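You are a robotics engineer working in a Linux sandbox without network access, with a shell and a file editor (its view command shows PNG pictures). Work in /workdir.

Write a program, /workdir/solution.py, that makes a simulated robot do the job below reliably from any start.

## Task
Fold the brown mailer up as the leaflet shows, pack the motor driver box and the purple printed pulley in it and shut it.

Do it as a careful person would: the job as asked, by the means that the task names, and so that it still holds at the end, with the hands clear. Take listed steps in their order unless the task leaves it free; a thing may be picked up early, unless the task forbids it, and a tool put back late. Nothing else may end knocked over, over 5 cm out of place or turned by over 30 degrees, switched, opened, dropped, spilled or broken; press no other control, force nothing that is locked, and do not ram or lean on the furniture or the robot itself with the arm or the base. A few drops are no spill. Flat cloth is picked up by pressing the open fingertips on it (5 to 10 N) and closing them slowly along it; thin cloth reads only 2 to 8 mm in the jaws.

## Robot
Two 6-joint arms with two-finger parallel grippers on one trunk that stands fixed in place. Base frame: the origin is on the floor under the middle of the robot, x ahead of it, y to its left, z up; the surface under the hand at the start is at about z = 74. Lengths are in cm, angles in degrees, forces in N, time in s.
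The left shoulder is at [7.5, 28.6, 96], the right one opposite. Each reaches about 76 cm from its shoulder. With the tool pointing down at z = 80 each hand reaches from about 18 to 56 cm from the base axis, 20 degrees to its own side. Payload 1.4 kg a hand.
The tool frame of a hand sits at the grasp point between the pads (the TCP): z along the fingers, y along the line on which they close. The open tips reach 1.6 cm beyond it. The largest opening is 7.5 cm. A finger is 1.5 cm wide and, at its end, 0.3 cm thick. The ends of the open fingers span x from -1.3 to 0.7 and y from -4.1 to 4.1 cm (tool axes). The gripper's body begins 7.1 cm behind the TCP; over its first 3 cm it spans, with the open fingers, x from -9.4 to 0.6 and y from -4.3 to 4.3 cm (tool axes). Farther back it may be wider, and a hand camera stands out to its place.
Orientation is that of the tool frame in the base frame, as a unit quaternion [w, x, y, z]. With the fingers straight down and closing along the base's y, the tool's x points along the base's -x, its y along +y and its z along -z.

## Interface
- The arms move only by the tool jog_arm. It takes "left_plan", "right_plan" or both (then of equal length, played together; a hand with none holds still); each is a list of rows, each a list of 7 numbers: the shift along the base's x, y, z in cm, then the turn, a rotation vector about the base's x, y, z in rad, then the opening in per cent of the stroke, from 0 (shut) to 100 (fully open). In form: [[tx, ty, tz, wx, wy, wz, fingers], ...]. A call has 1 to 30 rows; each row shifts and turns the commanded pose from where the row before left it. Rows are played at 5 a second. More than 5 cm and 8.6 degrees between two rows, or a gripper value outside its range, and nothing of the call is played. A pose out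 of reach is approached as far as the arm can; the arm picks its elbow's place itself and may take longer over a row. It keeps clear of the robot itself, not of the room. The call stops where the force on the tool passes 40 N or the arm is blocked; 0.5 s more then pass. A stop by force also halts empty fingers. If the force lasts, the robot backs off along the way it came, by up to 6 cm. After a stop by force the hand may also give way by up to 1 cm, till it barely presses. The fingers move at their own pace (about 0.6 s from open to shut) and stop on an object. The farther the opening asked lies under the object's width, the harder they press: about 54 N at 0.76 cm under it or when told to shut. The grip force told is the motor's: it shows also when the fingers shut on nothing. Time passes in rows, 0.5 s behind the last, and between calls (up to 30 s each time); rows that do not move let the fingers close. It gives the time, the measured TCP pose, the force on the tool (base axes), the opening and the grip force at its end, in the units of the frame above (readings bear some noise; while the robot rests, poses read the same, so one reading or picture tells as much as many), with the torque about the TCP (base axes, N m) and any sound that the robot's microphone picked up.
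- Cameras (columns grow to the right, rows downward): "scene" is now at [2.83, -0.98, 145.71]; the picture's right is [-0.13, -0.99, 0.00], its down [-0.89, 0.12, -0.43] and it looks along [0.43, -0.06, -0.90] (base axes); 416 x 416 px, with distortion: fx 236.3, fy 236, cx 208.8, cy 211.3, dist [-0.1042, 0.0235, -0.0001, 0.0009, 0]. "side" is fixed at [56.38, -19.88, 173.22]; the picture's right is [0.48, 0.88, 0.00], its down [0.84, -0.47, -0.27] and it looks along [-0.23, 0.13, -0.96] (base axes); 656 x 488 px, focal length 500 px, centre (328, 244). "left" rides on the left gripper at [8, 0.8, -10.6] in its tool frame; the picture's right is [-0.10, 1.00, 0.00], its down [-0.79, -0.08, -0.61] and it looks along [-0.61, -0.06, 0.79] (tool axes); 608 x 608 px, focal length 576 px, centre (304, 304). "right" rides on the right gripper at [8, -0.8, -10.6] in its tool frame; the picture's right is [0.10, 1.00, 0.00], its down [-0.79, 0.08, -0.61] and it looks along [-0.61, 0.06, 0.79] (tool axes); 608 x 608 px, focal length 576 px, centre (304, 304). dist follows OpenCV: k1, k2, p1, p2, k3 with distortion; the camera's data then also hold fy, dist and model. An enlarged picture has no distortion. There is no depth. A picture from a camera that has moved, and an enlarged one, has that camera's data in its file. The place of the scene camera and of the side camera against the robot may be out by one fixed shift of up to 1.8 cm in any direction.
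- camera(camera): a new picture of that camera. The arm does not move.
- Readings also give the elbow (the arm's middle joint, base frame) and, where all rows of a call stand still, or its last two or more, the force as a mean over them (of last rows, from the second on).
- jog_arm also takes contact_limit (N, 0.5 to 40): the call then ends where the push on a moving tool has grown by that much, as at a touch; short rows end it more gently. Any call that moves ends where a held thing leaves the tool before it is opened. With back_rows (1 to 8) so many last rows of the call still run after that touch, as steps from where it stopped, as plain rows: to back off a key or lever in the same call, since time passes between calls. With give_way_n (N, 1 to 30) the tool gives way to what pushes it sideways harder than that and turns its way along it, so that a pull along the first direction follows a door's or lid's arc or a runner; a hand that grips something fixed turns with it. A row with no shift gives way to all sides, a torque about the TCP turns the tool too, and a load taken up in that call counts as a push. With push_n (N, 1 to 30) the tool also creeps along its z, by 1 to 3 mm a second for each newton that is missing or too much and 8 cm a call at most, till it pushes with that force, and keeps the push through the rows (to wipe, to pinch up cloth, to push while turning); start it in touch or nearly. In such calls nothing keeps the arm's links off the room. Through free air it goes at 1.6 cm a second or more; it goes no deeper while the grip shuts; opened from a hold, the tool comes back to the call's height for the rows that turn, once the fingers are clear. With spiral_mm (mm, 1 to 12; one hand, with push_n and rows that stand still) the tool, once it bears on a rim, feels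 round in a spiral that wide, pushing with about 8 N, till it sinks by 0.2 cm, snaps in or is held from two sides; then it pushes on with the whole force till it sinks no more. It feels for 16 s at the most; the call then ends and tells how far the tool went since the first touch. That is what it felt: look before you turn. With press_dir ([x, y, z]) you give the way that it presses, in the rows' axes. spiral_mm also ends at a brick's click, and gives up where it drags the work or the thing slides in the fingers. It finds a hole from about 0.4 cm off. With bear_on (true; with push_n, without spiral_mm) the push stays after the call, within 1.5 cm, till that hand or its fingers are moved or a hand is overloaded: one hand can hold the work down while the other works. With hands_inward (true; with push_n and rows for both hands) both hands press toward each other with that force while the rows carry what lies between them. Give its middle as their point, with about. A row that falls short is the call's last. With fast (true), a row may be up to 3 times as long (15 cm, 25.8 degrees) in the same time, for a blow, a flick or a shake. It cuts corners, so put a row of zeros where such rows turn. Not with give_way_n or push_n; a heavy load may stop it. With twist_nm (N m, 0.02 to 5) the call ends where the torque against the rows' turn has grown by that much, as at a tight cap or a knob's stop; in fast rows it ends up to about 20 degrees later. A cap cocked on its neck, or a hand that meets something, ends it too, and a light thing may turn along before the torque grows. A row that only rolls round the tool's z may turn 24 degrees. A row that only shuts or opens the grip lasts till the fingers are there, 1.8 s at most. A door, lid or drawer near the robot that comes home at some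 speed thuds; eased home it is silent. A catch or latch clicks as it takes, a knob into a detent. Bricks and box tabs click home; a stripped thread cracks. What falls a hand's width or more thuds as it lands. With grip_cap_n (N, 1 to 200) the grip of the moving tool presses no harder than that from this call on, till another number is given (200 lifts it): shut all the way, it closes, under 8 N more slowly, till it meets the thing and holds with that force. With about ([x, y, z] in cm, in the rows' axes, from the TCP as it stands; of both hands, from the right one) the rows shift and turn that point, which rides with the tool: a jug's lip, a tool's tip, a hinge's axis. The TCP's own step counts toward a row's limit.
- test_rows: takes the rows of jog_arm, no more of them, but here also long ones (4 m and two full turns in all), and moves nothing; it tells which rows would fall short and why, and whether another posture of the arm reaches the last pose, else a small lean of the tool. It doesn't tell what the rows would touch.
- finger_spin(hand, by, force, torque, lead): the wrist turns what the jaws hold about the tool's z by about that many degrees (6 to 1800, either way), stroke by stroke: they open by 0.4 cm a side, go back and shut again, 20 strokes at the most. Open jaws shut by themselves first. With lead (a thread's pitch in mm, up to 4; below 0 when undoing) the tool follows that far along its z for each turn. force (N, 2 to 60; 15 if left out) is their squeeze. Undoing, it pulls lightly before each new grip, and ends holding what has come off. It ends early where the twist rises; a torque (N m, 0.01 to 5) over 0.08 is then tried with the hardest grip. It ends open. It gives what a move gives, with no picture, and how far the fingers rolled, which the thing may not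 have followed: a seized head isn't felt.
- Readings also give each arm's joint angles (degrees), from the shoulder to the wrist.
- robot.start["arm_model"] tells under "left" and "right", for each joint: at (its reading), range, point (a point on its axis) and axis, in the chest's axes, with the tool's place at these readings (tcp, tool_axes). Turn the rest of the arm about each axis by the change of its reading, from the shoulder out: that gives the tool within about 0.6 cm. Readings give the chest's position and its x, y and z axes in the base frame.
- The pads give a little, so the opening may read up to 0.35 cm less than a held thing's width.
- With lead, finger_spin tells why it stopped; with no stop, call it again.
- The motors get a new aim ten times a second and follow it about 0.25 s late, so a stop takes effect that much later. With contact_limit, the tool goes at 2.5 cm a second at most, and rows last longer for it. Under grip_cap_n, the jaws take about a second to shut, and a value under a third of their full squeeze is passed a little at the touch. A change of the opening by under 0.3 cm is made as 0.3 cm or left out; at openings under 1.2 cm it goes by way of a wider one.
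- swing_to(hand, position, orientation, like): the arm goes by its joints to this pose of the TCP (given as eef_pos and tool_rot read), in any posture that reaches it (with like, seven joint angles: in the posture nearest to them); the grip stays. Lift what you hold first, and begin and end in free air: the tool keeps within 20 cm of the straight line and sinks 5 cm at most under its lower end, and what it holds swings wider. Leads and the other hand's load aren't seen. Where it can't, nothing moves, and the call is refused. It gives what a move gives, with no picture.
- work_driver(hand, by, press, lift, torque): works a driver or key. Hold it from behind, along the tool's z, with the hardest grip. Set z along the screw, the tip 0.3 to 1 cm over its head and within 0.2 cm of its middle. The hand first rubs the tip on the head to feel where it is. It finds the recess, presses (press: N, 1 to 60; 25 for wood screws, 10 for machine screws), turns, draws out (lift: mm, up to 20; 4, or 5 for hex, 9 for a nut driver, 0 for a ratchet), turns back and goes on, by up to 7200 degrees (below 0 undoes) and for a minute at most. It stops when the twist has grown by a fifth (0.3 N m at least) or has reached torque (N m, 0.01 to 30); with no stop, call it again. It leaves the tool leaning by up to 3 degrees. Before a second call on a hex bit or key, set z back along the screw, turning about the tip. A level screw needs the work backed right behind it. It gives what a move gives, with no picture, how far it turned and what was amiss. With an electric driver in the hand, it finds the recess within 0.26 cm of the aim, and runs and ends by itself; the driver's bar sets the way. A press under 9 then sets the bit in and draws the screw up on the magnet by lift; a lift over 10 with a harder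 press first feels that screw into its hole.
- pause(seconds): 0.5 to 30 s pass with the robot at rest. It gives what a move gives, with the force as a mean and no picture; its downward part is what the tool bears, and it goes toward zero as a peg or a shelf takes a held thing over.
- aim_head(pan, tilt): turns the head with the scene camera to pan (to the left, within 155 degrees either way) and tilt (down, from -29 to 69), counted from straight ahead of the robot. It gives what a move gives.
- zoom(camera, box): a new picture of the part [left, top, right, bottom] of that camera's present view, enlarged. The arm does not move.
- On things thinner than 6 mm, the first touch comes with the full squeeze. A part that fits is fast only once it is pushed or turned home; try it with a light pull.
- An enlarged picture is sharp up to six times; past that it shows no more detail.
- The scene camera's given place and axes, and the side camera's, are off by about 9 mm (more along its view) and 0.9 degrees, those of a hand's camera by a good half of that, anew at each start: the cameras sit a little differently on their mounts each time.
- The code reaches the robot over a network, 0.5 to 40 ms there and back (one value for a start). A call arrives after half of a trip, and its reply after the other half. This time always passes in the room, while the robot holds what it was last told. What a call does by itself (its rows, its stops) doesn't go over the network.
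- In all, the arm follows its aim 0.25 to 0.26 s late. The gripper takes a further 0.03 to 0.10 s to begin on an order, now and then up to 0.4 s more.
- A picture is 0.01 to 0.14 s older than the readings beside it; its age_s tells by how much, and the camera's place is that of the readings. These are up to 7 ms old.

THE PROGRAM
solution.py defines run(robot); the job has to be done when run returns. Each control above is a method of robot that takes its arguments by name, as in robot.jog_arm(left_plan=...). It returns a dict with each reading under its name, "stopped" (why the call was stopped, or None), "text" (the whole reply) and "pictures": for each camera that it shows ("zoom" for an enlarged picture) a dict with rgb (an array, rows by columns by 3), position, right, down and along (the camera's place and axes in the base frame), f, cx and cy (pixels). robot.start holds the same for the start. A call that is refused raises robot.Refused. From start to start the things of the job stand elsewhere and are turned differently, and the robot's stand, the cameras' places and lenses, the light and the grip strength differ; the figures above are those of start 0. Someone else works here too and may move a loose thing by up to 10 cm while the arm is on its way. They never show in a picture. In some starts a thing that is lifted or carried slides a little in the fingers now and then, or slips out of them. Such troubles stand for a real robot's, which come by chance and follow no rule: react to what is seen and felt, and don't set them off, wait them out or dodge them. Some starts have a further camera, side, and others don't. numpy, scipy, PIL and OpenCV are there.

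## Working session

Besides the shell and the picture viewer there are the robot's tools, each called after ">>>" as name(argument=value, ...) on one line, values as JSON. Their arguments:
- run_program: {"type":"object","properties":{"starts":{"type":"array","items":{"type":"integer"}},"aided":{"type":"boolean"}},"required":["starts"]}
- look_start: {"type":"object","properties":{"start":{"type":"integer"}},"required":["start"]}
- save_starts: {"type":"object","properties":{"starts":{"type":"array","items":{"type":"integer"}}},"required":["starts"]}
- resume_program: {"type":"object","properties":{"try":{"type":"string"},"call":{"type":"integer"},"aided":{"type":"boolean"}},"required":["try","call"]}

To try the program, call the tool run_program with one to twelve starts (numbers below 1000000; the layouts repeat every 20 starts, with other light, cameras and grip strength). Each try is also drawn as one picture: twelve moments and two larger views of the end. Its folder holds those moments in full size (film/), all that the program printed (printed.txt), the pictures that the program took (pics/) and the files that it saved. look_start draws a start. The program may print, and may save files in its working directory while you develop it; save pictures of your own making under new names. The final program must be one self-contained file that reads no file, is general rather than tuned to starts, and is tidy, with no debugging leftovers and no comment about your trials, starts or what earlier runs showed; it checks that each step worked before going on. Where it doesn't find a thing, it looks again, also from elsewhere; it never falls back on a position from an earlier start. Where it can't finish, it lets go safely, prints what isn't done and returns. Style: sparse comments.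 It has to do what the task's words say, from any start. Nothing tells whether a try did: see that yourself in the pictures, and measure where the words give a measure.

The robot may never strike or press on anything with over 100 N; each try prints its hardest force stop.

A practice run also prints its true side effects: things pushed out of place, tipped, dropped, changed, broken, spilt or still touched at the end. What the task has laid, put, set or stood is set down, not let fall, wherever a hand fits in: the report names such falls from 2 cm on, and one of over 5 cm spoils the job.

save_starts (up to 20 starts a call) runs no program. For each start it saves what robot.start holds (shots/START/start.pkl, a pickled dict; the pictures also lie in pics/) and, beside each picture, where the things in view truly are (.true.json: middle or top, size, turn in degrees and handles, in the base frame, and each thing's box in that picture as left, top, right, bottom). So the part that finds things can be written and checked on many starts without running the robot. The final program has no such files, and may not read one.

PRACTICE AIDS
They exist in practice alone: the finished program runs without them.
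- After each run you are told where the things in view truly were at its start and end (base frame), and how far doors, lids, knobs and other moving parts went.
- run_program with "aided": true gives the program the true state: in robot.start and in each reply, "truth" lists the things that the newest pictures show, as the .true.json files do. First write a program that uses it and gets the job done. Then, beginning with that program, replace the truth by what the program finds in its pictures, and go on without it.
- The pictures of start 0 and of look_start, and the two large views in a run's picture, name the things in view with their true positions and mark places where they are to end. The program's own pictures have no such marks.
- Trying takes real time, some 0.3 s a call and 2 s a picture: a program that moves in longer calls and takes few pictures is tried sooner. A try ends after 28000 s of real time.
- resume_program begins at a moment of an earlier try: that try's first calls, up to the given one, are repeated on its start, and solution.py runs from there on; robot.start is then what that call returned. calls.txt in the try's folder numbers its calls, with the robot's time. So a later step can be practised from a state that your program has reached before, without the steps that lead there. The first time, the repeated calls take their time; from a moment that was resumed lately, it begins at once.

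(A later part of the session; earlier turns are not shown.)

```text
truly, at the start (base frame, cm): brown mailer middle [28.8, 10.2, 74.1], turned -84.0 degrees; motor driver box middle [44.9, 31.9, 74.9], turned -161.0 degrees; brown mailer inside top [29.2, 10.2, 74.3], turned -84.0 degrees; purple printed pulley middle [45.0, -22.1, 74.8], turned 141.0 degrees; teal t-shirt middle [56.9, -42.0, 77.5], its own corners (two of the hem, then the upper outer ends) [[48.8, -41.6, 74.2], [56.4, -39.7, 74.1], [58.5, -51.9, 74.1], [50.8, -34.7, 74.3]], the middle of its top edge [66.1, -47.3, 74.2], 17% lying open; brown mailer left inner wall middle [26.7, 28.9, 74.1], turned to 0.0 degrees (shut 90.0, open 0.0); brown mailer left wall top middle [27.0, 25.7, 74.1], turned to 0.0 degrees (shut 90.0, open 0.0); brown mailer left outer wall middle [27.4, 22.4, 74.1], turned to -0.0 degrees (shut 90.0, open 0.0); brown mailer left front ear middle [19.3, 20.6, 74.1], turned to -0.0 degrees (shut 90.0, open 0.0); napkin middle [54.6, 53.8, 76.2], its own corners [[44.9, 55.8, 75.0], [49.1, 45.5, 74.1], [51.6, 46.9, 74.1], [65.3, 63.3, 74.1]], 23% lying open; brown mailer left back ear middle [35.7, 22.4, 74.1], turned to 0.0 degrees (shut 90.0, open 0.0); brown mailer right inner wall middle [30.9, -8.5, 74.1], turned to 0.0 degrees (shut 90.0, open 0.0)
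truly, at the end (base frame, cm): brown mailer middle [33.7, 0.5, 74.1], turned -89.0 degrees; motor driver box middle [34.4, 4.4, 75.2], turned -179.0 degrees; brown mailer inside top [34.1, 0.5, 74.3], turned -89.0 degrees; purple printed pulley middle [34.1, -2.9, 75.1], turned 125.0 degrees; teal t-shirt middle [56.9, -42.0, 77.5], its own corners (two of the hem, then the upper outer ends) [[48.8, -41.6, 74.2], [56.4, -39.7, 74.1], [58.5, -51.9, 74.1], [50.8, -34.7, 74.3]], the middle of its top edge [66.1, -47.3, 74.2], 17% lying open; brown mailer right wall top middle [33.9, -8.5, 80.1], turned to 80.5 degrees (shut 90.0, open 0.0); brown mailer left wall top middle [33.5, 9.5, 80.1], turned to 82.9 degrees (shut 90.0, open 0.0); brown mailer right front ear middle [30.8, -8.6, 77.0], turned to 89.5 degrees (shut 90.0, open 0.0); brown mailer right outer wall middle [33.9, -8.9, 77.1], turned to 89.6 degrees (shut 90.0, open 0.0); brown mailer left front ear middle [30.4, 9.4, 77.0], turned to 89.5 degrees (shut 90.0, open 0.0); brown mailer left outer wall middle [33.5, 9.8, 77.1], turned to 89.6 degrees (shut 90.0, open 0.0); brown mailer right inner wall middle [33.9, -8.2, 77.3], turned to 98.7 degrees (shut 90.0, open 0.0); brown mailer right lid wing middle [33.9, -7.7, 77.7], turned to 89.7 degrees (shut 90.0, open 0.0); brown mailer left inner wall middle [33.5, 9.1, 77.2], turned to 96.4 degrees (shut 90.0, open 0.0); brown mailer left lid wing middle [33.6, 8.7, 77.7], turned to 89.0 degrees (shut 90.0, open 0.0); brown mailer right back ear middle [36.8, -8.5, 76.9], turned to 89.5 degrees (shut 90.0, open 0.0)
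truly, parts that move: brown mailer left inner wall turns from 90 (shut) to 0 (open) degrees: 0 at the start, 0 to 111.3 on the way, 96.4 at the end; brown mailer left wall top turns from 90 (shut) to 0 (open) degrees: 0 at the start, 0 to 99.4 on the way, 82.9 at the end; brown mailer left outer wall turns from 90 (shut) to 0 (open) degrees: -0 at the start, -0.5 to 90.4 on the way, 89.6 at the end; brown mailer left front ear turns from 90 (shut) to 0 (open) degrees: -0 at the start, -0 to 161.6 on the way, 89.5 at the end; brown mailer left back ear turns from 90 (shut) to 0 (open) degrees: 0 at the start, -52.1 to 157.5 on the way, 89.5 at the end; brown mailer right inner wall turns from 90 (shut) to 0 (open) degrees: 0 at the start, 0 to 112.3 on the way, 98.7 at the end; brown mailer left lid wing turns from 90 (shut) to 0 (open) degrees: 0 at the start, -18.4 to 165.9 on the way, 89 at the end; brown mailer back wall turns from 90 (shut) to 0 (open) degrees: -0 at the start, -0 to 156.4 on the way, 91.1 at the end
The mailer is folded, packed and shut.

start 287: the program ran to its end; ended at 573 s after 397 calls; force stops 0; side effects: none; picture: runs/135_start287/film.png
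truly, at the start (base frame, cm): brown mailer middle [36.4, 7.1, 74.1], turned -90.0 degrees; motor driver box middle [51.7, 38.2, 74.9], turned -108.0 degrees; brown mailer inside top [36.8, 7.1, 74.3], turned -90.0 degrees; purple printed pulley middle [47.6, -22.8, 74.8], turned -163.0 degrees; brown mailer left inner wall middle [36.4, 25.9, 74.1], turned to 0.0 degrees (shut 90.0, open 0.0); brown mailer right wall top middle [36.4, -8.5, 74.1], turned to 0.0 degrees (shut 90.0, open 0.0); brown mailer left wall top middle [36.4, 22.7, 74.1], turned to 0.0 degrees (shut 90.0, open 0.0); brown mailer right outer wall middle [36.4, -5.2, 74.1], turned to -0.0 degrees (shut 90.0, open 0.0); brown mailer right inner wall middle [36.4, -11.7, 74.1], turned to 0.0 degrees (shut 90.0, open 0.0); brown mailer right front ear middle [28.2, -4.3, 74.1], turned to -0.0 degrees (shut 90.0, open 0.0); brown mailer left outer wall middle [36.4, 19.4, 74.1], turned to -0.0 degrees (shut 90.0, open 0.0); brown mailer left back ear middle [44.6, 18.5, 74.1], turned to 0.0 degrees (shut 90.0, open 0.0); brown mailer left front ear middle [28.2, 18.5, 74.1], turned to -0.0 degrees (shut 90.0, open 0.0); brown mailer right back ear middle [44.6, -4.3, 74.1], turned to 0.0 degrees (shut 90.0, open 0.0); brown mailer front wall middle [28.0, 7.1, 74.1], turned to 0.0 degrees (shut 90.0, open 0.0); brown mailer left lid wing middle [53.0, 17.5, 74.1], turned to 0.0 degrees (shut 90.0, open 0.0)
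truly, at the end (base frame, cm): brown mailer middle [34.1, 0.4, 74.1], turned -90.0 degrees; motor driver box middle [35.0, 4.2, 75.2], turned 177.0 degrees; brown mailer inside top [34.5, 0.4, 74.3], turned -90.0 degrees; purple printed pulley middle [34.1, -2.9, 75.1], turned 179.0 degrees; brown mailer right wall top middle [34.2, -8.6, 80.1], turned to 79.6 degrees (shut 90.0, open 0.0); brown mailer left wall top middle [34.1, 9.4, 80.1], turned to 81.7 degrees (shut 90.0, open 0.0); brown mailer right front ear middle [31.1, -8.6, 77.0], turned to 89.5 degrees (shut 90.0, open 0.0); brown mailer right outer wall middle [34.2, -8.9, 77.1], turned to 89.6 degrees (shut 90.0, open 0.0); brown mailer left front ear middle [31.0, 9.4, 77.0], turned to 89.5 degrees (shut 90.0, open 0.0); brown mailer left outer wall middle [34.1, 9.8, 77.1], turned to 89.6 degrees (shut 90.0, open 0.0); brown mailer right inner wall middle [34.2, -8.2, 77.3], turned to 99.6 degrees (shut 90.0, open 0.0); brown mailer right lid wing middle [34.3, -7.8, 77.7], turned to 89.0 degrees (shut 90.0, open 0.0); brown mailer left inner wall middle [34.1, 9.1, 77.3], turned to 97.6 degrees (shut 90.0, open 0.0); brown mailer left lid wing middle [34.2, 8.7, 77.7], turned to 89.0 degrees (shut 90.0, open 0.0); brown mailer left back ear middle [37.0, 9.4, 76.9], turned to 89.5 degrees (shut 90.0, open 0.0); teal t-shirt middle [61.9, -42.0, 77.5], its own corners (two of the hem, then the upper outer ends) [[53.8, -41.5, 74.2], [61.4, -39.7, 74.1], [63.5, -51.8, 74.1], [55.8, -34.7, 74.3]], the middle of its top edge [71.1, -47.3, 74.2], 17% lying open
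truly, parts that move: brown mailer left inner wall turns from 90 (shut) to 0 (open) degrees: 0 at the start, 0 to 114.4 on the way, 97.6 at the end; brown mailer right wall top turns from 90 (shut) to 0 (open) degrees: 0 at the start, -0.2 to 99.5 on the way, 79.6 at the end; brown mailer left wall top turns from 90 (shut) to 0 (open) degrees: 0 at the start, 0 to 88.1 on the way, 81.7 at the end; brown mailer right outer wall turns from 90 (shut) to 0 (open) degrees: -0 at the start, -0 to 90.5 on the way, 89.6 at the end; brown mailer right inner wall turns from 90 (shut) to 0 (open) degrees: 0 at the start, 0 to 111.1 on the way, 99.6 at the end; brown mailer right front ear turns from 90 (shut) to 0 (open) degrees: -0 at the start, -0 to 160.7 on the way, 89.5 at the end; brown mailer left outer wall turns from 90 (shut) to 0 (open) degrees: -0 at the start, -0.4 to 90.4 on the way, 89.6 at the end; brown mailer left back ear turns from 90 (shut) to 0 (open) degrees: 0 at the start, -48.3 to 153.2 on the way, 89.5 at the end
The mailer is folded, packed and shut.

start 288: the program ran to its end; ended at 561 s after 402 calls; force stops 0; side effects: none; picture: runs/135_start288/film.png
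truly, at the start (base frame, cm): brown mailer middle [32.0, 5.8, 74.1], turned -90.0 degrees; motor driver box middle [43.2, 34.7, 74.9], turned -47.0 degrees; brown mailer inside top [32.4, 5.8, 74.3], turned -90.0 degrees; purple printed pulley middle [44.1, -18.9, 74.8], turned 173.0 degrees; brown mailer left wall top middle [32.1, 21.4, 74.1], turned to 0.0 degrees (shut 90.0, open 0.0); brown mailer left inner wall middle [32.2, 24.6, 74.1], turned to 0.0 degrees (shut 90.0, open 0.0); brown mailer left outer wall middle [32.1, 18.1, 74.1], turned to -0.0 degrees (shut 90.0, open 0.0); brown mailer left back ear middle [40.3, 17.1, 74.1], turned to 0.0 degrees (shut 90.0, open 0.0); brown mailer left front ear middle [23.9, 17.2, 74.1], turned to -0.0 degrees (shut 90.0, open 0.0); brown mailer left lid wing middle [48.7, 16.0, 74.1], turned to 0.0 degrees (shut 90.0, open 0.0); brown mailer back wall middle [40.4, 5.7, 74.1], turned to -0.0 degrees (shut 90.0, open 0.0); brown mailer front wall middle [23.7, 5.9, 74.1], turned to 0.0 degrees (shut 90.0, open 0.0); brown mailer lid middle [48.6, 5.7, 74.1], turned to -0.0 degrees (shut 90.0, open 0.0); teal t-shirt middle [56.9, -37.0, 77.5], its own corners (two of the hem, then the upper outer ends) [[48.8, -36.6, 74.2], [56.4, -34.7, 74.1], [58.5, -46.9, 74.1], [50.8, -29.7, 74.3]], the middle of its top edge [66.1, -42.3, 74.2], 17% lying open; brown mailer right outer wall middle [31.9, -6.5, 74.1], turned to -0.0 degrees (shut 90.0, open 0.0); brown mailer right back ear middle [40.1, -5.6, 74.1], turned to 0.0 degrees (shut 90.0, open 0.0)
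truly, at the end (base frame, cm): brown mailer middle [33.1, 1.7, 74.1], turned -89.0 degrees; motor driver box middle [34.1, 5.5, 75.2], turned 2.0 degrees; brown mailer inside top [33.5, 1.7, 74.3], turned -89.0 degrees; purple printed pulley middle [33.1, -1.9, 75.1], turned 155.0 degrees; teal t-shirt middle [56.9, -37.0, 77.5], its own corners (two of the hem, then the upper outer ends) [[48.8, -36.6, 74.2], [56.4, -34.7, 74.1], [58.5, -46.9, 74.1], [50.8, -29.7, 74.3]], the middle of its top edge [66.1, -42.3, 74.2], 17% lying open; brown mailer left wall top middle [32.9, 10.7, 80.1], turned to 82.4 degrees (shut 90.0, open 0.0); brown mailer right wall top middle [33.3, -7.3, 80.1], turned to 80.1 degrees (shut 90.0, open 0.0); brown mailer left front ear middle [29.9, 10.6, 77.0], turned to 89.5 degrees (shut 90.0, open 0.0); brown mailer left outer wall middle [32.9, 11.0, 77.1], turned to 89.6 degrees (shut 90.0, open 0.0); brown mailer right front ear middle [30.3, -7.4, 77.0], turned to 89.5 degrees (shut 90.0, open 0.0); brown mailer right outer wall middle [33.3, -7.7, 77.1], turned to 89.6 degrees (shut 90.0, open 0.0); brown mailer left inner wall middle [33.0, 10.3, 77.2], turned to 96.8 degrees (shut 90.0, open 0.0); brown mailer left lid wing middle [33.0, 9.9, 77.7], turned to 89.0 degrees (shut 90.0, open 0.0); brown mailer right inner wall middle [33.3, -7.0, 77.3], turned to 99.1 degrees (shut 90.0, open 0.0); brown mailer left back ear middle [35.9, 10.7, 76.9], turned to 89.5 degrees (shut 90.0, open 0.0); brown mailer right lid wing middle [33.4, -6.6, 77.7], turned to 89.0 degrees (shut 90.0, open 0.0)
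truly, parts that move: brown mailer left wall top turns from 90 (shut) to 0 (open) degrees: 0 at the start, 0 to 89.3 on the way, 82.4 at the end; brown mailer left inner wall turns from 90 (shut) to 0 (open) degrees: 0 at the start, 0 to 113.4 on the way, 96.8 at the end; brown mailer left outer wall turns from 90 (shut) to 0 (open) degrees: -0 at the start, -0.5 to 90.4 on the way, 89.6 at the end; brown mailer left back ear turns from 90 (shut) to 0 (open) degrees: 0 at the start, -52.8 to 153.3 on the way, 89.5 at the end; brown mailer left front ear turns from 90 (shut) to 0 (open) degrees: -0 at the start, -0 to 162.4 on the way, 89.5 at the end; brown mailer left lid wing turns from 90 (shut) to 0 (open) degrees: 0 at the start, -18.4 to 167.7 on the way, 89 at the end; brown mailer back wall turns from 90 (shut) to 0 (open) degrees: -0 at the start, -0 to 156.8 on the way, 91.2 at the end; brown mailer front wall turns from 90 (shut) to 0 (open) degrees: 0 at the start, 0 to 89.9 on the way, 89.2 at the end
The mailer is folded, packed and shut.

start 289: the program ran to its end; ended at 568 s after 401 calls; force stops 0; side effects: none; picture: runs/135_start289/film.png
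truly, at the start (base frame, cm): brown mailer middle [37.4, -7.9, 74.1], turned -98.0 degrees; motor driver box middle [46.6, 25.0, 74.9], turned 36.0 degrees; brown mailer inside top [37.8, -8.0, 74.3], turned -98.0 degrees; purple printed pulley middle [48.5, -33.8, 74.8], turned 150.0 degrees; brown mailer left front ear middle [30.9, 4.4, 74.1], turned to -0.0 degrees (shut 90.0, open 0.0); brown mailer left wall top middle [39.6, 7.5, 74.1], turned to 0.0 degrees (shut 90.0, open 0.0); brown mailer left outer wall middle [39.1, 4.2, 74.1], turned to -0.0 degrees (shut 90.0, open 0.0); brown mailer left inner wall middle [40.0, 10.7, 74.1], turned to 0.0 degrees (shut 90.0, open 0.0); brown mailer front wall middle [29.2, -6.8, 74.1], turned to 0.0 degrees (shut 90.0, open 0.0); brown mailer left back ear middle [47.1, 2.2, 74.1], turned to 0.0 degrees (shut 90.0, open 0.0); brown mailer back wall middle [45.7, -9.1, 74.1], turned to -0.0 degrees (shut 90.0, open 0.0); brown mailer left lid wing middle [55.3, 0.0, 74.1], turned to 0.0 degrees (shut 90.0, open 0.0); brown mailer right front ear middle [27.7, -18.1, 74.1], turned to -0.0 degrees (shut 90.0, open 0.0); brown mailer lid middle [53.8, -10.2, 74.1], turned to -0.0 degrees (shut 90.0, open 0.0); brown mailer right outer wall middle [35.8, -20.1, 74.1], turned to -0.0 degrees (shut 90.0, open 0.0); brown mailer right inner wall middle [34.9, -26.6, 74.1], turned to 0.0 degrees (shut 90.0, open 0.0)
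truly, at the end (base frame, cm): brown mailer middle [34.1, 1.0, 74.1], turned -89.0 degrees; motor driver box middle [35.1, 4.7, 75.2], turned -2.0 degrees; brown mailer inside top [34.5, 1.0, 74.3], turned -89.0 degrees; purple printed pulley middle [34.4, -2.5, 75.1], turned 147.0 degrees; brown mailer left wall top middle [33.9, 10.0, 80.1], turned to 80.8 degrees (shut 90.0, open 0.0); brown mailer right wall top middle [34.2, -8.0, 80.1], turned to 85.0 degrees (shut 90.0, open 0.0); brown mailer left front ear middle [30.9, 10.0, 77.0], turned to 89.5 degrees (shut 90.0, open 0.0); brown mailer left outer wall middle [33.9, 10.4, 77.1], turned to 89.6 degrees (shut 90.0, open 0.0); brown mailer right front ear middle [31.1, -8.0, 77.0], turned to 89.5 degrees (shut 90.0, open 0.0); brown mailer left inner wall middle [33.9, 9.6, 77.3], turned to 98.5 degrees (shut 90.0, open 0.0); brown mailer right outer wall middle [34.2, -8.3, 77.1], turned to 89.5 degrees (shut 90.0, open 0.0); brown mailer left lid wing middle [34.0, 9.2, 77.7], turned to 89.0 degrees (shut 90.0, open 0.0); brown mailer right inner wall middle [34.2, -7.6, 77.2], turned to 94.3 degrees (shut 90.0, open 0.0); brown mailer left back ear middle [36.9, 10.1, 76.9], turned to 89.5 degrees (shut 90.0, open 0.0); brown mailer right lid wing middle [34.3, -7.2, 77.7], turned to 89.0 degrees (shut 90.0, open 0.0); brown mailer right back ear middle [37.2, -8.0, 76.9], turned to 89.5 degrees (shut 90.0, open 0.0)
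truly, parts that move: brown mailer left front ear turns from 90 (shut) to 0 (open) degrees: -0 at the start, -0 to 163.7 on the way, 89.5 at the end; brown mailer left wall top turns from 90 (shut) to 0 (open) degrees: 0 at the start, -0.2 to 99.5 on the way, 80.8 at the end; brown mailer left outer wall turns from 90 (shut) to 0 (open) degrees: -0 at the start, -0.1 to 90.4 on the way, 89.6 at the end; brown mailer left inner wall turns from 90 (shut) to 0 (open) degrees: 0 at the start, 0 to 111.2 on the way, 98.5 at the end; brown mailer front wall turns from 90 (shut) to 0 (open) degrees: 0 at the start, 0 to 89.6 on the way, 89.3 at the end; brown mailer left back ear turns from 90 (shut) to 0 (open) degrees: 0 at the start, -50 to 155.1 on the way, 89.5 at the end; brown mailer back wall turns from 90 (shut) to 0 (open) degrees: -0 at the start, -0 to 155.6 on the way, 91.1 at the end; brown mailer left lid wing turns from 90 (shut) to 0 (open) degrees: 0 at the start, -0.8 to 166.1 on the way, 89 at the end
The mailer is folded, packed and shut.

start 290: the program ran to its end; ended at 544 s after 385 calls; force stops 0; side effects: none; picture: runs/135_start290/film.png
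truly, at the start (base frame, cm): brown mailer middle [23.6, -8.5, 74.1], turned -93.0 degrees; motor driver box middle [36.0, 23.1, 74.9], turned -75.0 degrees; brown mailer inside top [24.0, -8.5, 74.3], turned -93.0 degrees; purple printed pulley middle [39.0, -37.5, 74.8], turned -175.0 degrees; brown mailer right back ear middle [31.3, -20.2, 74.1], turned to 0.0 degrees (shut 90.0, open 0.0); brown mailer right inner wall middle [22.7, -27.2, 74.1], turned to 0.0 degrees (shut 90.0, open 0.0); brown mailer right lid wing middle [39.7, -19.6, 74.1], turned to 0.0 degrees (shut 90.0, open 0.0); brown mailer left wall top middle [24.3, 7.1, 74.1], turned to 0.0 degrees (shut 90.0, open 0.0); brown mailer left outer wall middle [24.1, 3.8, 74.1], turned to -0.0 degrees (shut 90.0, open 0.0); brown mailer right wall top middle [22.9, -24.0, 74.1], turned to 0.0 degrees (shut 90.0, open 0.0); brown mailer left inner wall middle [24.4, 10.3, 74.1], turned to 0.0 degrees (shut 90.0, open 0.0); brown mailer left back ear middle [32.3, 2.5, 74.1], turned to 0.0 degrees (shut 90.0, open 0.0); brown mailer right outer wall middle [23.0, -20.7, 74.1], turned to -0.0 degrees (shut 90.0, open 0.0); brown mailer left front ear middle [15.9, 3.3, 74.1], turned to -0.0 degrees (shut 90.0, open 0.0); brown mailer left lid wing middle [40.6, 1.1, 74.1], turned to 0.0 degrees (shut 90.0, open 0.0); brown mailer back wall middle [31.9, -8.8, 74.1], turned to -0.0 degrees (shut 90.0, open 0.0)
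truly, at the end (base frame, cm): brown mailer middle [34.7, -0.8, 74.1], turned -92.0 degrees; motor driver box middle [36.0, 2.8, 75.2], turned -2.0 degrees; brown mailer inside top [35.1, -0.8, 74.3], turned -92.0 degrees; purple printed pulley middle [34.5, -4.5, 75.1], turned -162.0 degrees; napkin middle [49.6, 38.8, 76.2], its own corners [[39.9, 40.8, 75.0], [44.1, 30.5, 74.1], [46.6, 31.9, 74.1], [60.3, 48.3, 74.1]], 23% lying open; brown mailer left wall top middle [35.0, 8.3, 80.1], turned to 81.0 degrees (shut 90.0, open 0.0); teal t-shirt middle [51.9, -57.0, 77.5], its own corners (two of the hem, then the upper outer ends) [[43.8, -56.6, 74.2], [51.4, -54.7, 74.1], [53.5, -66.9, 74.1], [45.8, -49.7, 74.3]], the middle of its top edge [61.1, -62.3, 74.2], 17% lying open; brown mailer right wall top middle [34.3, -9.8, 80.1], turned to 83.1 degrees (shut 90.0, open 0.0); brown mailer left front ear middle [32.0, 8.4, 77.0], turned to 89.5 degrees (shut 90.0, open 0.0); brown mailer left outer wall middle [35.0, 8.6, 77.1], turned to 89.6 degrees (shut 90.0, open 0.0); brown mailer right outer wall middle [34.3, -10.1, 77.1], turned to 89.6 degrees (shut 90.0, open 0.0); brown mailer left inner wall middle [35.0, 7.9, 77.3], turned to 98.2 degrees (shut 90.0, open 0.0); brown mailer left lid wing middle [35.1, 7.5, 77.7], turned to 89.0 degrees (shut 90.0, open 0.0); brown mailer right inner wall middle [34.4, -9.4, 77.2], turned to 96.1 degrees (shut 90.0, open 0.0); brown mailer left back ear middle [38.0, 8.1, 76.9], turned to 89.5 degrees (shut 90.0, open 0.0); brown mailer right lid wing middle [34.5, -9.0, 77.7], turned to 89.0 degrees (shut 90.0, open 0.0)
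truly, parts that move: brown mailer right back ear turns from 90 (shut) to 0 (open) degrees: 0 at the start, -47.4 to 156.3 on the way, 89.5 at the end; brown mailer right inner wall turns from 90 (shut) to 0 (open) degrees: 0 at the start, 0 to 110.9 on the way, 96.1 at the end; brown mailer right lid wing turns from 90 (shut) to 0 (open) degrees: 0 at the start, -17.9 to 164.6 on the way, 89 at the end; brown mailer left wall top turns from 90 (shut) to 0 (open) degrees: 0 at the start, -0.2 to 99.5 on the way, 81 at the end; brown mailer left outer wall turns from 90 (shut) to 0 (open) degrees: -0 at the start, -0 to 90.4 on the way, 89.6 at the end; brown mailer right wall top turns from 90 (shut) to 0 (open) degrees: 0 at the start, 0 to 99.2 on the way, 83.1 at the end; brown mailer left inner wall turns from 90 (shut) to 0 (open) degrees: 0 at the start, 0 to 110 on the way, 98.2 at the end; brown mailer left back ear turns from 90 (shut) to 0 (open) degrees: 0 at the start, -47.4 to 158.5 on the way, 89.5 at the end
The mailer is folded, packed and shut.

start 292: the program ran to its end; ended at 594 s after 407 calls; force stops 0; side effects: none; picture: runs/135_start292/film.png
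truly, at the start (base frame, cm): brown mailer middle [40.8, 1.6, 74.1], turned -110.0 degrees; motor driver box middle [51.8, 31.0, 74.9], turned 36.0 degrees; brown mailer inside top [41.1, 1.5, 74.3], turned -110.0 degrees; purple printed pulley middle [54.3, -26.8, 74.8], turned -155.0 degrees; brown mailer right front ear middle [29.2, -6.3, 74.1], turned to -0.0 degrees (shut 90.0, open 0.0); brown mailer right wall top middle [35.5, -13.0, 74.1], turned to 0.0 degrees (shut 90.0, open 0.0); brown mailer right outer wall middle [36.6, -9.9, 74.1], turned to -0.0 degrees (shut 90.0, open 0.0); brown mailer right inner wall middle [34.4, -16.1, 74.1], turned to 0.0 degrees (shut 90.0, open 0.0); brown mailer right back ear middle [44.6, -11.8, 74.1], turned to 0.0 degrees (shut 90.0, open 0.0); brown mailer front wall middle [32.9, 4.5, 74.1], turned to 0.0 degrees (shut 90.0, open 0.0); brown mailer back wall middle [48.6, -1.2, 74.1], turned to -0.0 degrees (shut 90.0, open 0.0); brown mailer right lid wing middle [52.9, -13.7, 74.1], turned to 0.0 degrees (shut 90.0, open 0.0); brown mailer lid middle [56.3, -4.0, 74.1], turned to -0.0 degrees (shut 90.0, open 0.0); brown mailer left front ear middle [36.9, 15.1, 74.1], turned to -0.0 degrees (shut 90.0, open 0.0); brown mailer left outer wall middle [44.9, 13.2, 74.1], turned to -0.0 degrees (shut 90.0, open 0.0); brown mailer left back ear middle [52.3, 9.5, 74.1], turned to 0.0 degrees (shut 90.0, open 0.0)
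truly, at the end (base frame, cm): brown mailer middle [34.1, -1.3, 74.1], turned -92.0 degrees; motor driver box middle [35.4, 2.3, 75.2], turned -3.0 degrees; brown mailer inside top [34.5, -1.4, 74.3], turned -92.0 degrees; purple printed pulley middle [34.1, -4.9, 75.1], turned -154.0 degrees; brown mailer left wall top middle [34.4, 7.7, 80.1], turned to 83.0 degrees (shut 90.0, open 0.0); brown mailer right wall top middle [33.8, -10.4, 80.1], turned to 80.4 degrees (shut 90.0, open 0.0); brown mailer left front ear middle [31.4, 7.8, 77.0], turned to 89.5 degrees (shut 90.0, open 0.0); brown mailer right front ear middle [30.8, -10.2, 77.0], turned to 89.5 degrees (shut 90.0, open 0.0); brown mailer left outer wall middle [34.4, 8.0, 77.1], turned to 89.6 degrees (shut 90.0, open 0.0); brown mailer right outer wall middle [33.8, -10.7, 77.1], turned to 89.6 degrees (shut 90.0, open 0.0); brown mailer left inner wall middle [34.4, 7.3, 77.2], turned to 96.3 degrees (shut 90.0, open 0.0); brown mailer right inner wall middle [33.8, -10.0, 77.3], turned to 98.8 degrees (shut 90.0, open 0.0); brown mailer left lid wing middle [34.5, 6.9, 77.7], turned to 89.0 degrees (shut 90.0, open 0.0); brown mailer right lid wing middle [33.9, -9.5, 77.7], turned to 90.9 degrees (shut 90.0, open 0.0); brown mailer left back ear middle [37.4, 7.6, 76.9], turned to 89.5 degrees (shut 90.0, open 0.0); napkin middle [64.6, 48.8, 76.2], its own corners [[54.9, 50.8, 75.0], [59.1, 40.5, 74.1], [61.6, 41.9, 74.1], [75.3, 58.3, 74.1]], 23% lying open
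truly, parts that move: brown mailer right front ear turns from 90 (shut) to 0 (open) degrees: -0 at the start, -0 to 165.8 on the way, 89.5 at the end; brown mailer right wall top turns from 90 (shut) to 0 (open) degrees: 0 at the start, -0.2 to 99.4 on the way, 80.4 at the end; brown mailer right outer wall turns from 90 (shut) to 0 (open) degrees: -0 at the start, -0 to 90.4 on the way, 89.6 at the end; brown mailer right inner wall turns from 90 (shut) to 0 (open) degrees: 0 at the start, 0 to 110.5 on the way, 98.8 at the end; brown mailer right back ear turns from 90 (shut) to 0 (open) degrees: 0 at the start, -52.8 to 154.9 on the way, 89.5 at the end; brown mailer front wall turns from 90 (shut) to 0 (open) degrees: 0 at the start, 0 to 89.6 on the way, 89.3 at the end; brown mailer back wall turns from 90 (shut) to 0 (open) degrees: -0 at the start, -0 to 156.5 on the way, 91.1 at the end; brown mailer right lid wing turns from 90 (shut) to 0 (open) degrees: 0 at the start, -0.8 to 169.1 on the way, 90.9 at the end
The mailer is folded, packed and shut.

start 297: the program ran to its end; ended at 550 s after 385 calls; force stops 0; side effects: none; picture: runs/135_start297/film.png
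truly, at the start (base frame, cm): brown mailer middle [30.2, -12.8, 74.1], turned -88.0 degrees; motor driver box middle [39.1, 21.2, 74.9], turned -29.0 degrees; brown mailer inside top [30.6, -12.8, 74.3], turned -88.0 degrees; purple printed pulley middle [46.4, -39.6, 74.8], turned 173.0 degrees; brown mailer left inner wall middle [29.6, 6.0, 74.1], turned to 0.0 degrees (shut 90.0, open 0.0); brown mailer left wall top middle [29.7, 2.8, 74.1], turned to 0.0 degrees (shut 90.0, open 0.0); brown mailer left outer wall middle [29.8, -0.5, 74.1], turned to -0.0 degrees (shut 90.0, open 0.0); brown mailer left front ear middle [21.6, -1.7, 74.1], turned to -0.0 degrees (shut 90.0, open 0.0); brown mailer left back ear middle [38.0, -1.1, 74.1], turned to 0.0 degrees (shut 90.0, open 0.0); brown mailer front wall middle [21.9, -13.1, 74.1], turned to 0.0 degrees (shut 90.0, open 0.0); brown mailer left lid wing middle [46.4, -1.9, 74.1], turned to 0.0 degrees (shut 90.0, open 0.0); brown mailer back wall middle [38.6, -12.5, 74.1], turned to -0.0 degrees (shut 90.0, open 0.0); brown mailer lid middle [46.7, -12.2, 74.1], turned to -0.0 degrees (shut 90.0, open 0.0); brown mailer right inner wall middle [30.8, -31.6, 74.1], turned to 0.0 degrees (shut 90.0, open 0.0); teal t-shirt middle [56.9, -57.0, 77.5], its own corners (two of the hem, then the upper outer ends) [[48.8, -56.6, 74.2], [56.4, -54.7, 74.1], [58.5, -66.9, 74.1], [50.8, -49.7, 74.3]], the middle of its top edge [66.1, -62.3, 74.2], 17% lying open; brown mailer right front ear middle [22.4, -24.4, 74.1], turned to -0.0 degrees (shut 90.0, open 0.0)
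truly, at the end (base frame, cm): brown mailer middle [35.5, 0.7, 74.1], turned -91.0 degrees; motor driver box middle [36.5, 4.4, 75.2], turned -1.0 degrees; brown mailer inside top [35.9, 0.6, 74.3], turned -91.0 degrees; purple printed pulley middle [35.3, -3.1, 75.1], turned -174.0 degrees; napkin middle [54.6, 38.8, 76.2], its own corners [[44.9, 40.8, 75.0], [49.1, 30.5, 74.1], [51.6, 31.9, 74.1], [65.3, 48.3, 74.1]], 23% lying open; brown mailer left wall top middle [35.6, 9.7, 80.1], turned to 79.8 degrees (shut 90.0, open 0.0); brown mailer left front ear middle [32.6, 9.7, 77.0], turned to 89.5 degrees (shut 90.0, open 0.0); brown mailer left outer wall middle [35.7, 10.0, 77.1], turned to 89.6 degrees (shut 90.0, open 0.0); brown mailer right wall top middle [35.3, -8.4, 80.1], turned to 84.9 degrees (shut 90.0, open 0.0); brown mailer left inner wall middle [35.6, 9.3, 77.3], turned to 99.3 degrees (shut 90.0, open 0.0); brown mailer left lid wing middle [35.7, 8.9, 77.7], turned to 89.0 degrees (shut 90.0, open 0.0); brown mailer right front ear middle [32.2, -8.3, 77.0], turned to 89.5 degrees (shut 90.0, open 0.0); brown mailer right outer wall middle [35.3, -8.7, 77.1], turned to 89.5 degrees (shut 90.0, open 0.0); brown mailer left back ear middle [38.6, 9.6, 76.9], turned to 89.5 degrees (shut 90.0, open 0.0); brown mailer right inner wall middle [35.3, -8.0, 77.2], turned to 94.4 degrees (shut 90.0, open 0.0); brown mailer right lid wing middle [35.4, -7.6, 77.7], turned to 89.0 degrees (shut 90.0, open 0.0)
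truly, parts that move: brown mailer left inner wall turns from 90 (shut) to 0 (open) degrees: 0 at the start, 0 to 111.1 on the way, 99.3 at the end; brown mailer left wall top turns from 90 (shut) to 0 (open) degrees: 0 at the start, -0.1 to 99.5 on the way, 79.8 at the end; brown mailer left outer wall turns from 90 (shut) to 0 (open) degrees: -0 at the start, -0 to 90.4 on the way, 89.6 at the end; brown mailer left front ear turns from 90 (shut) to 0 (open) degrees: -0 at the start, -0 to 162.4 on the way, 89.5 at the end; brown mailer left back ear turns from 90 (shut) to 0 (open) degrees: 0 at the start, -46.4 to 155.7 on the way, 89.5 at the end; brown mailer front wall turns from 90 (shut) to 0 (open) degrees: 0 at the start, 0 to 90.2 on the way, 89.3 at the end; brown mailer left lid wing turns from 90 (shut) to 0 (open) degrees: 0 at the start, -0.8 to 165.4 on the way, 89 at the end; brown mailer back wall turns from 90 (shut) to 0 (open) degrees: -0 at the start, -0 to 154.5 on the way, 91.1 at the end
The mailer is folded, packed and shut.
```

```bash
cd /workdir && cmp final.py solution.py && echo same; ls -d runs/135* 2>/dev/null; ls runs/135_start281* ; ls runs/135_start281*/film; cat dev/sheet.py
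```

```text
same
runs/135_start281
runs/135_start282
runs/135_start283
runs/135_start284
runs/135_start285
runs/135_start286
runs/135_start287
runs/135_start288
runs/135_start289
runs/135_start290
runs/135_start292
runs/135_start297
calls.txt
film
film.png
pics
printed.txt
solution.py
00_0s.png
01_21s.png
02_46s.png
03_83s.png
04_108s.png
05_139s.png
06_184s.png
07_228s.png
08_284s.png
09_392s.png
10_492s.png
11_605s.png
import sys,glob,cv2,numpy as np,os
# usage: sheet.py cols size files/globs...
cols,size=int(sys.argv[1]),int(sys.argv[2])
fs=[f for g in sys.argv[3:] for f in sorted(glob.glob(g))]
rows=(len(fs)+cols-1)//cols
W=np.zeros((rows*size,cols*size,3),np.uint8)
for i,f in enumerate(fs):
    im=cv2.imread(f); k=size/max(im.shape[:2]); im=cv2.resize(im,None,fx=k,fy=k,interpolation=cv2.INTER_AREA if k<1 else cv2.INTER_CUBIC)[:size,:size]
    g=float(os.environ.get('G',1))
    if g!=1: im=(255*(im/255)**(1/g)).astype(np.uint8)
    cv2.putText(im,os.path.basename(f)[:-4],(3,im.shape[0]-5),0,0.45,(255,0,0),1,cv2.LINE_AA)
    W[i//cols*size:i//cols*size+im.shape[0],i%cols*size:i%cols*size+im.shape[1]]=im
cv2.imwrite('/workdir/v/a.png',W); print(len(fs),W.shape)
```

```bash
cd /workdir && fs=""; for d in runs/135_start*; do f=$(ls $d/film/11_*.png); s=${d##*start}; cp $f v/end_$s.png; fs="$fs v/end_$s.png"; done; python3 dev/sheet.py 4 480 $fs; for d in runs/135_start*; do echo $d; cmp $d/solution.py solution.py; tail -n 3 $d/printed.txt; ls $d/pics | grep png | tail -n 4; done; python3 -c "
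import cv2;print(cv2.imread('/workdir/runs/135_start281/film.png').shape)"
```

```text
12 (1440, 1920, 3)
runs/135_start281
The mailer is folded, packed and shut.
458_zoom.png
462_right.png
463_zoom.png
464_zoom.png
runs/135_start282
The mailer is folded, packed and shut.
420_zoom.png
425_left.png
426_zoom.png
427_zoom.png
runs/135_start283
The mailer is folded, packed and shut.
423_zoom.png
428_right.png
429_zoom.png
430_zoom.png
runs/135_start284
The mailer is folded, packed and shut.
430_zoom.png
434_right.png
435_zoom.png
436_zoom.png
runs/135_start285
The mailer is folded, packed and shut.
440_zoom.png
444_right.png
445_zoom.png
446_zoom.png
runs/135_start286
The mailer is folded, packed and shut.
443_zoom.png
448_right.png
449_zoom.png
450_zoom.png
runs/135_start287
The mailer is folded, packed and shut.
434_zoom.png
439_right.png
440_zoom.png
441_zoom.png
runs/135_start288
The mailer is folded, packed and shut.
439_zoom.png
443_right.png
444_zoom.png
445_zoom.png
runs/135_start289
The mailer is folded, packed and shut.
439_zoom.png
444_left.png
445_zoom.png
446_zoom.png
runs/135_start290
The mailer is folded, packed and shut.
423_zoom.png
427_left.png
428_zoom.png
429_zoom.png
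runs/135_start292
The mailer is folded, packed and shut.
446_zoom.png
451_right.png
452_zoom.png
453_zoom.png
runs/135_start297
The mailer is folded, packed and shut.
422_zoom.png
427_left.png
428_zoom.png
429_zoom.png
(1000, 1280, 3)
```

View /workdir/runs/135_start282/film.png

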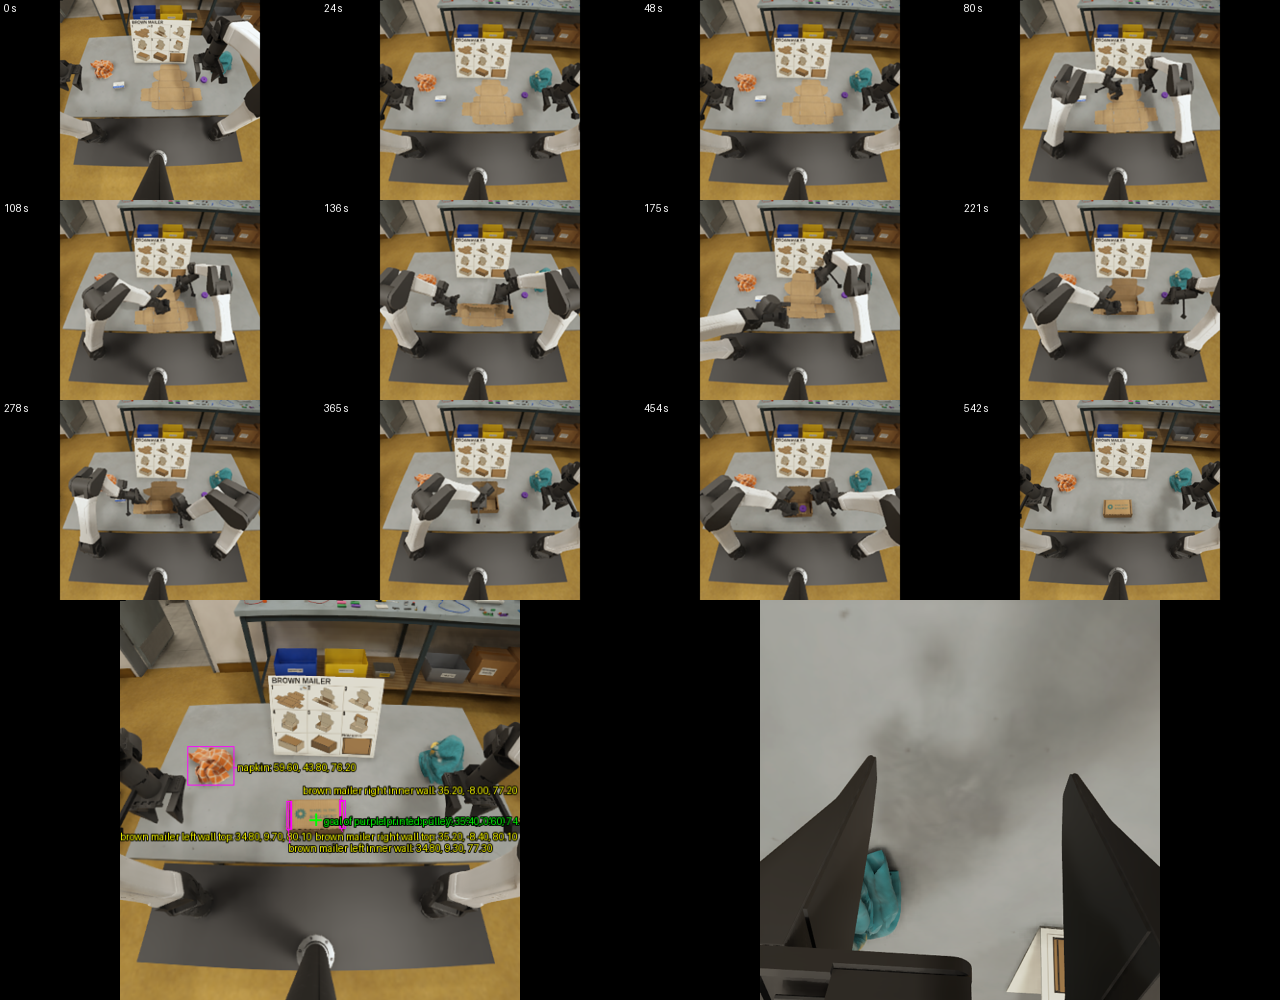

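View /workdir/v/a.png

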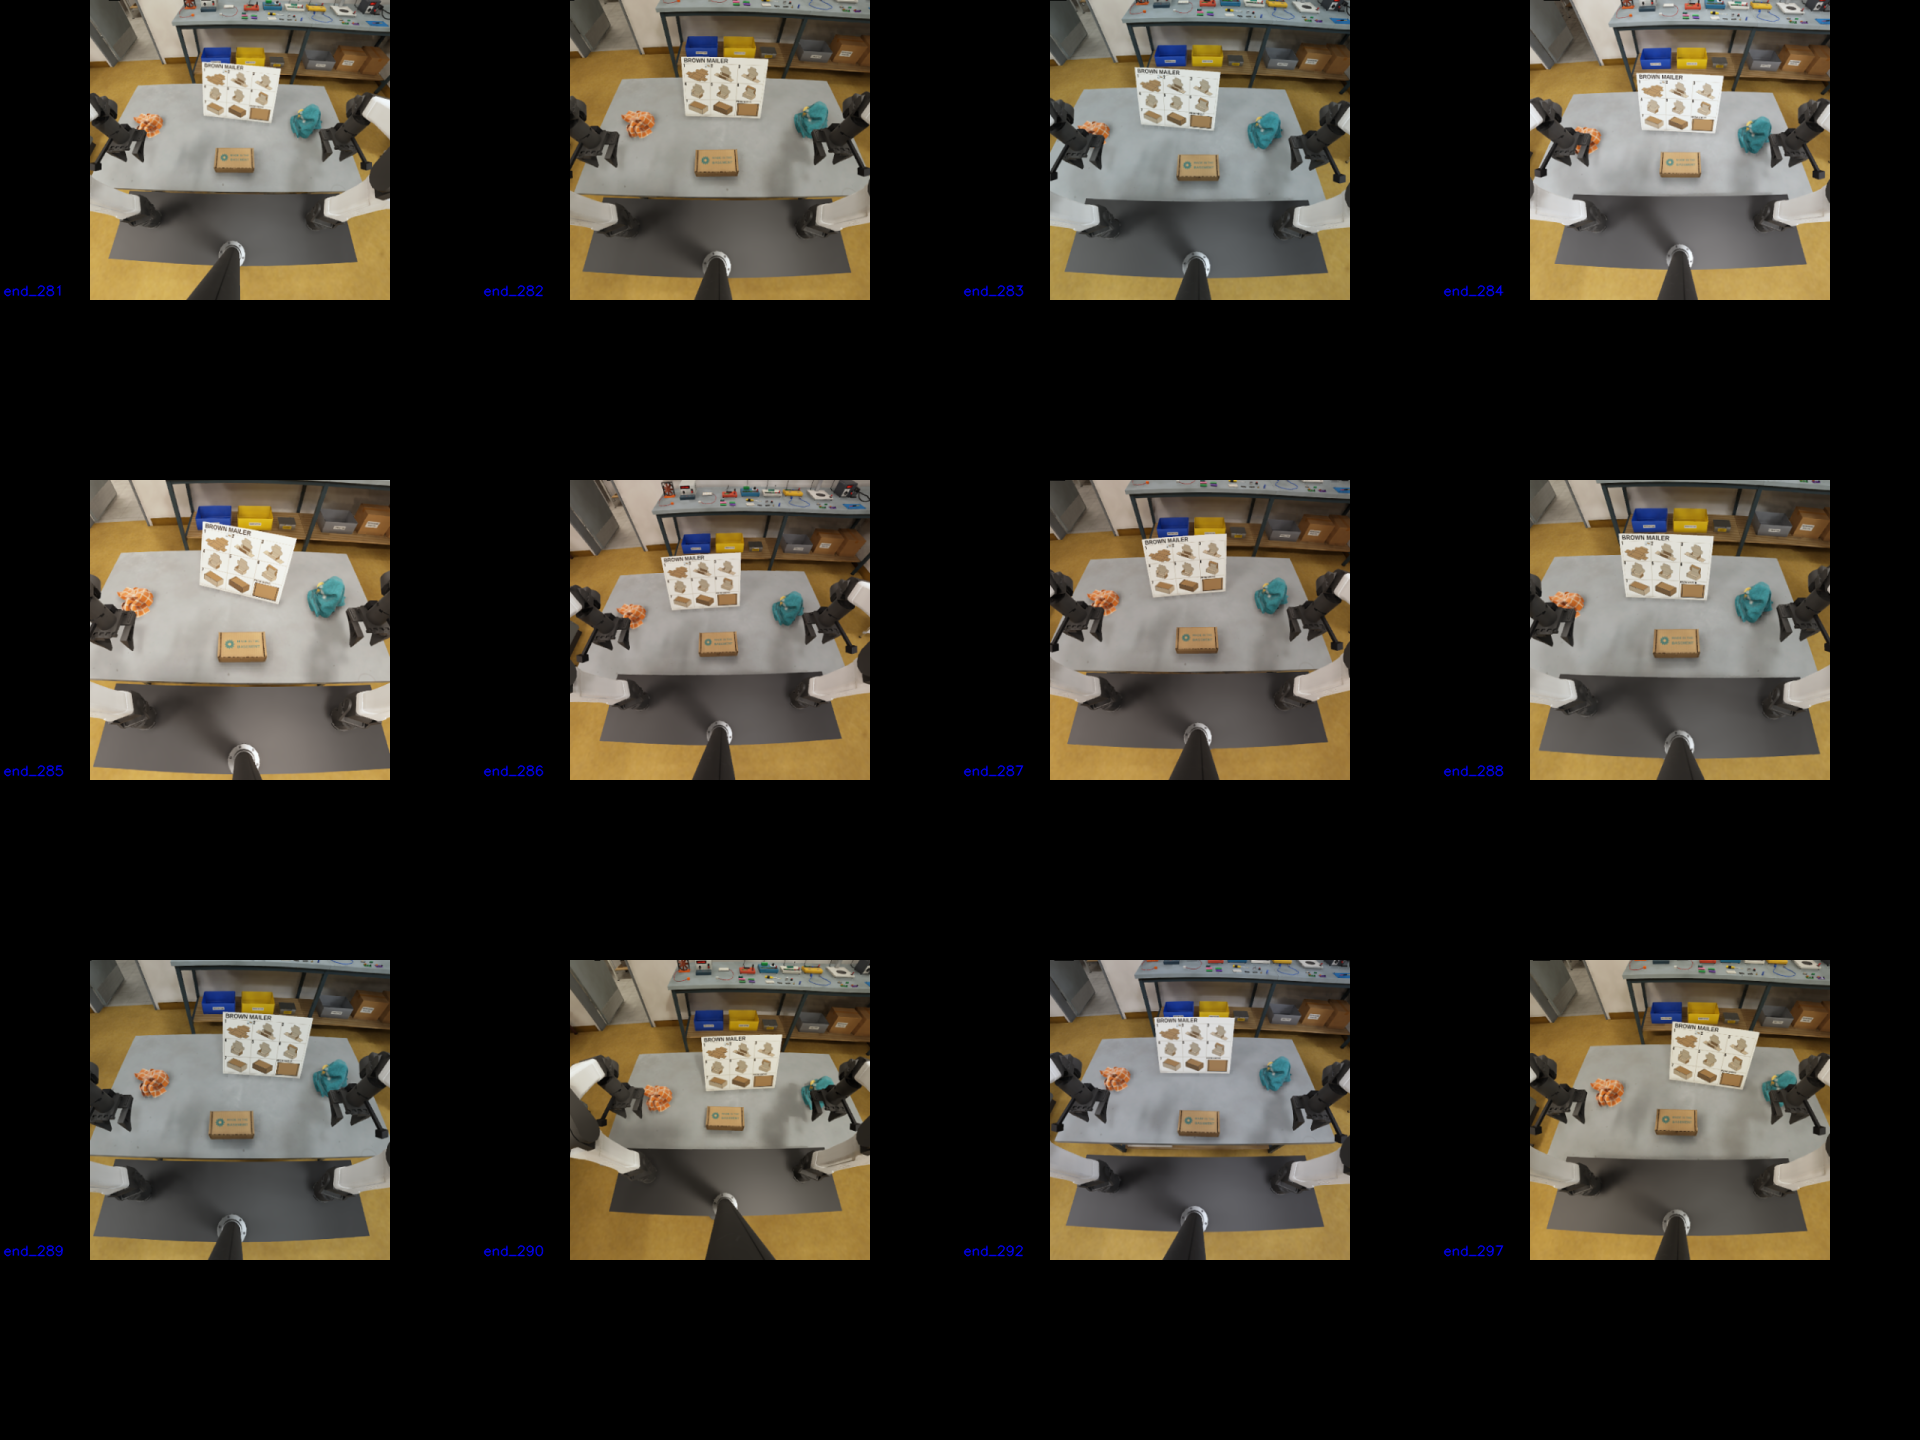

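```bash
cd /workdir && fs=""; for d in runs/135_start*; do f=$(ls $d/pics/*_zoom.png | tail -n 1); s=${d##*start}; cp $f v/z_$s.png; fs="$fs v/z_$s.png"; done; G=1.3 python3 dev/sheet.py 4 460 $fs; cp v/a.png v/b.png; fs=""; for d in runs/135_start*; do f=$(ls $d/pics/*_left.png $d/pics/*_right.png | sort | tail -n 1); s=${d##*start}; cp $f v/h_$s.png; fs="$fs v/h_$s.png"; done; G=1.3 python3 dev/sheet.py 4 460 $fs; grep -n "#" solution.py | wc -l; grep -nE "open\(|imwrite|imread|pickle|truth|np\.load|np\.save" solution.py; grep -niE "#.*(start [0-9]|run [0-9]|trial|tried|earlier run)" solution.py; grep -nE "^(import|from) " solution.py
```

```text
12 (1380, 1840, 3)
12 (1380, 1840, 3)
0
5:import copy
6:import re
7:from collections import namedtuple
9:import cv2
10:import numpy as np
11:from scipy.optimize import least_squares
12:from scipy.spatial.transform import Rotation
```

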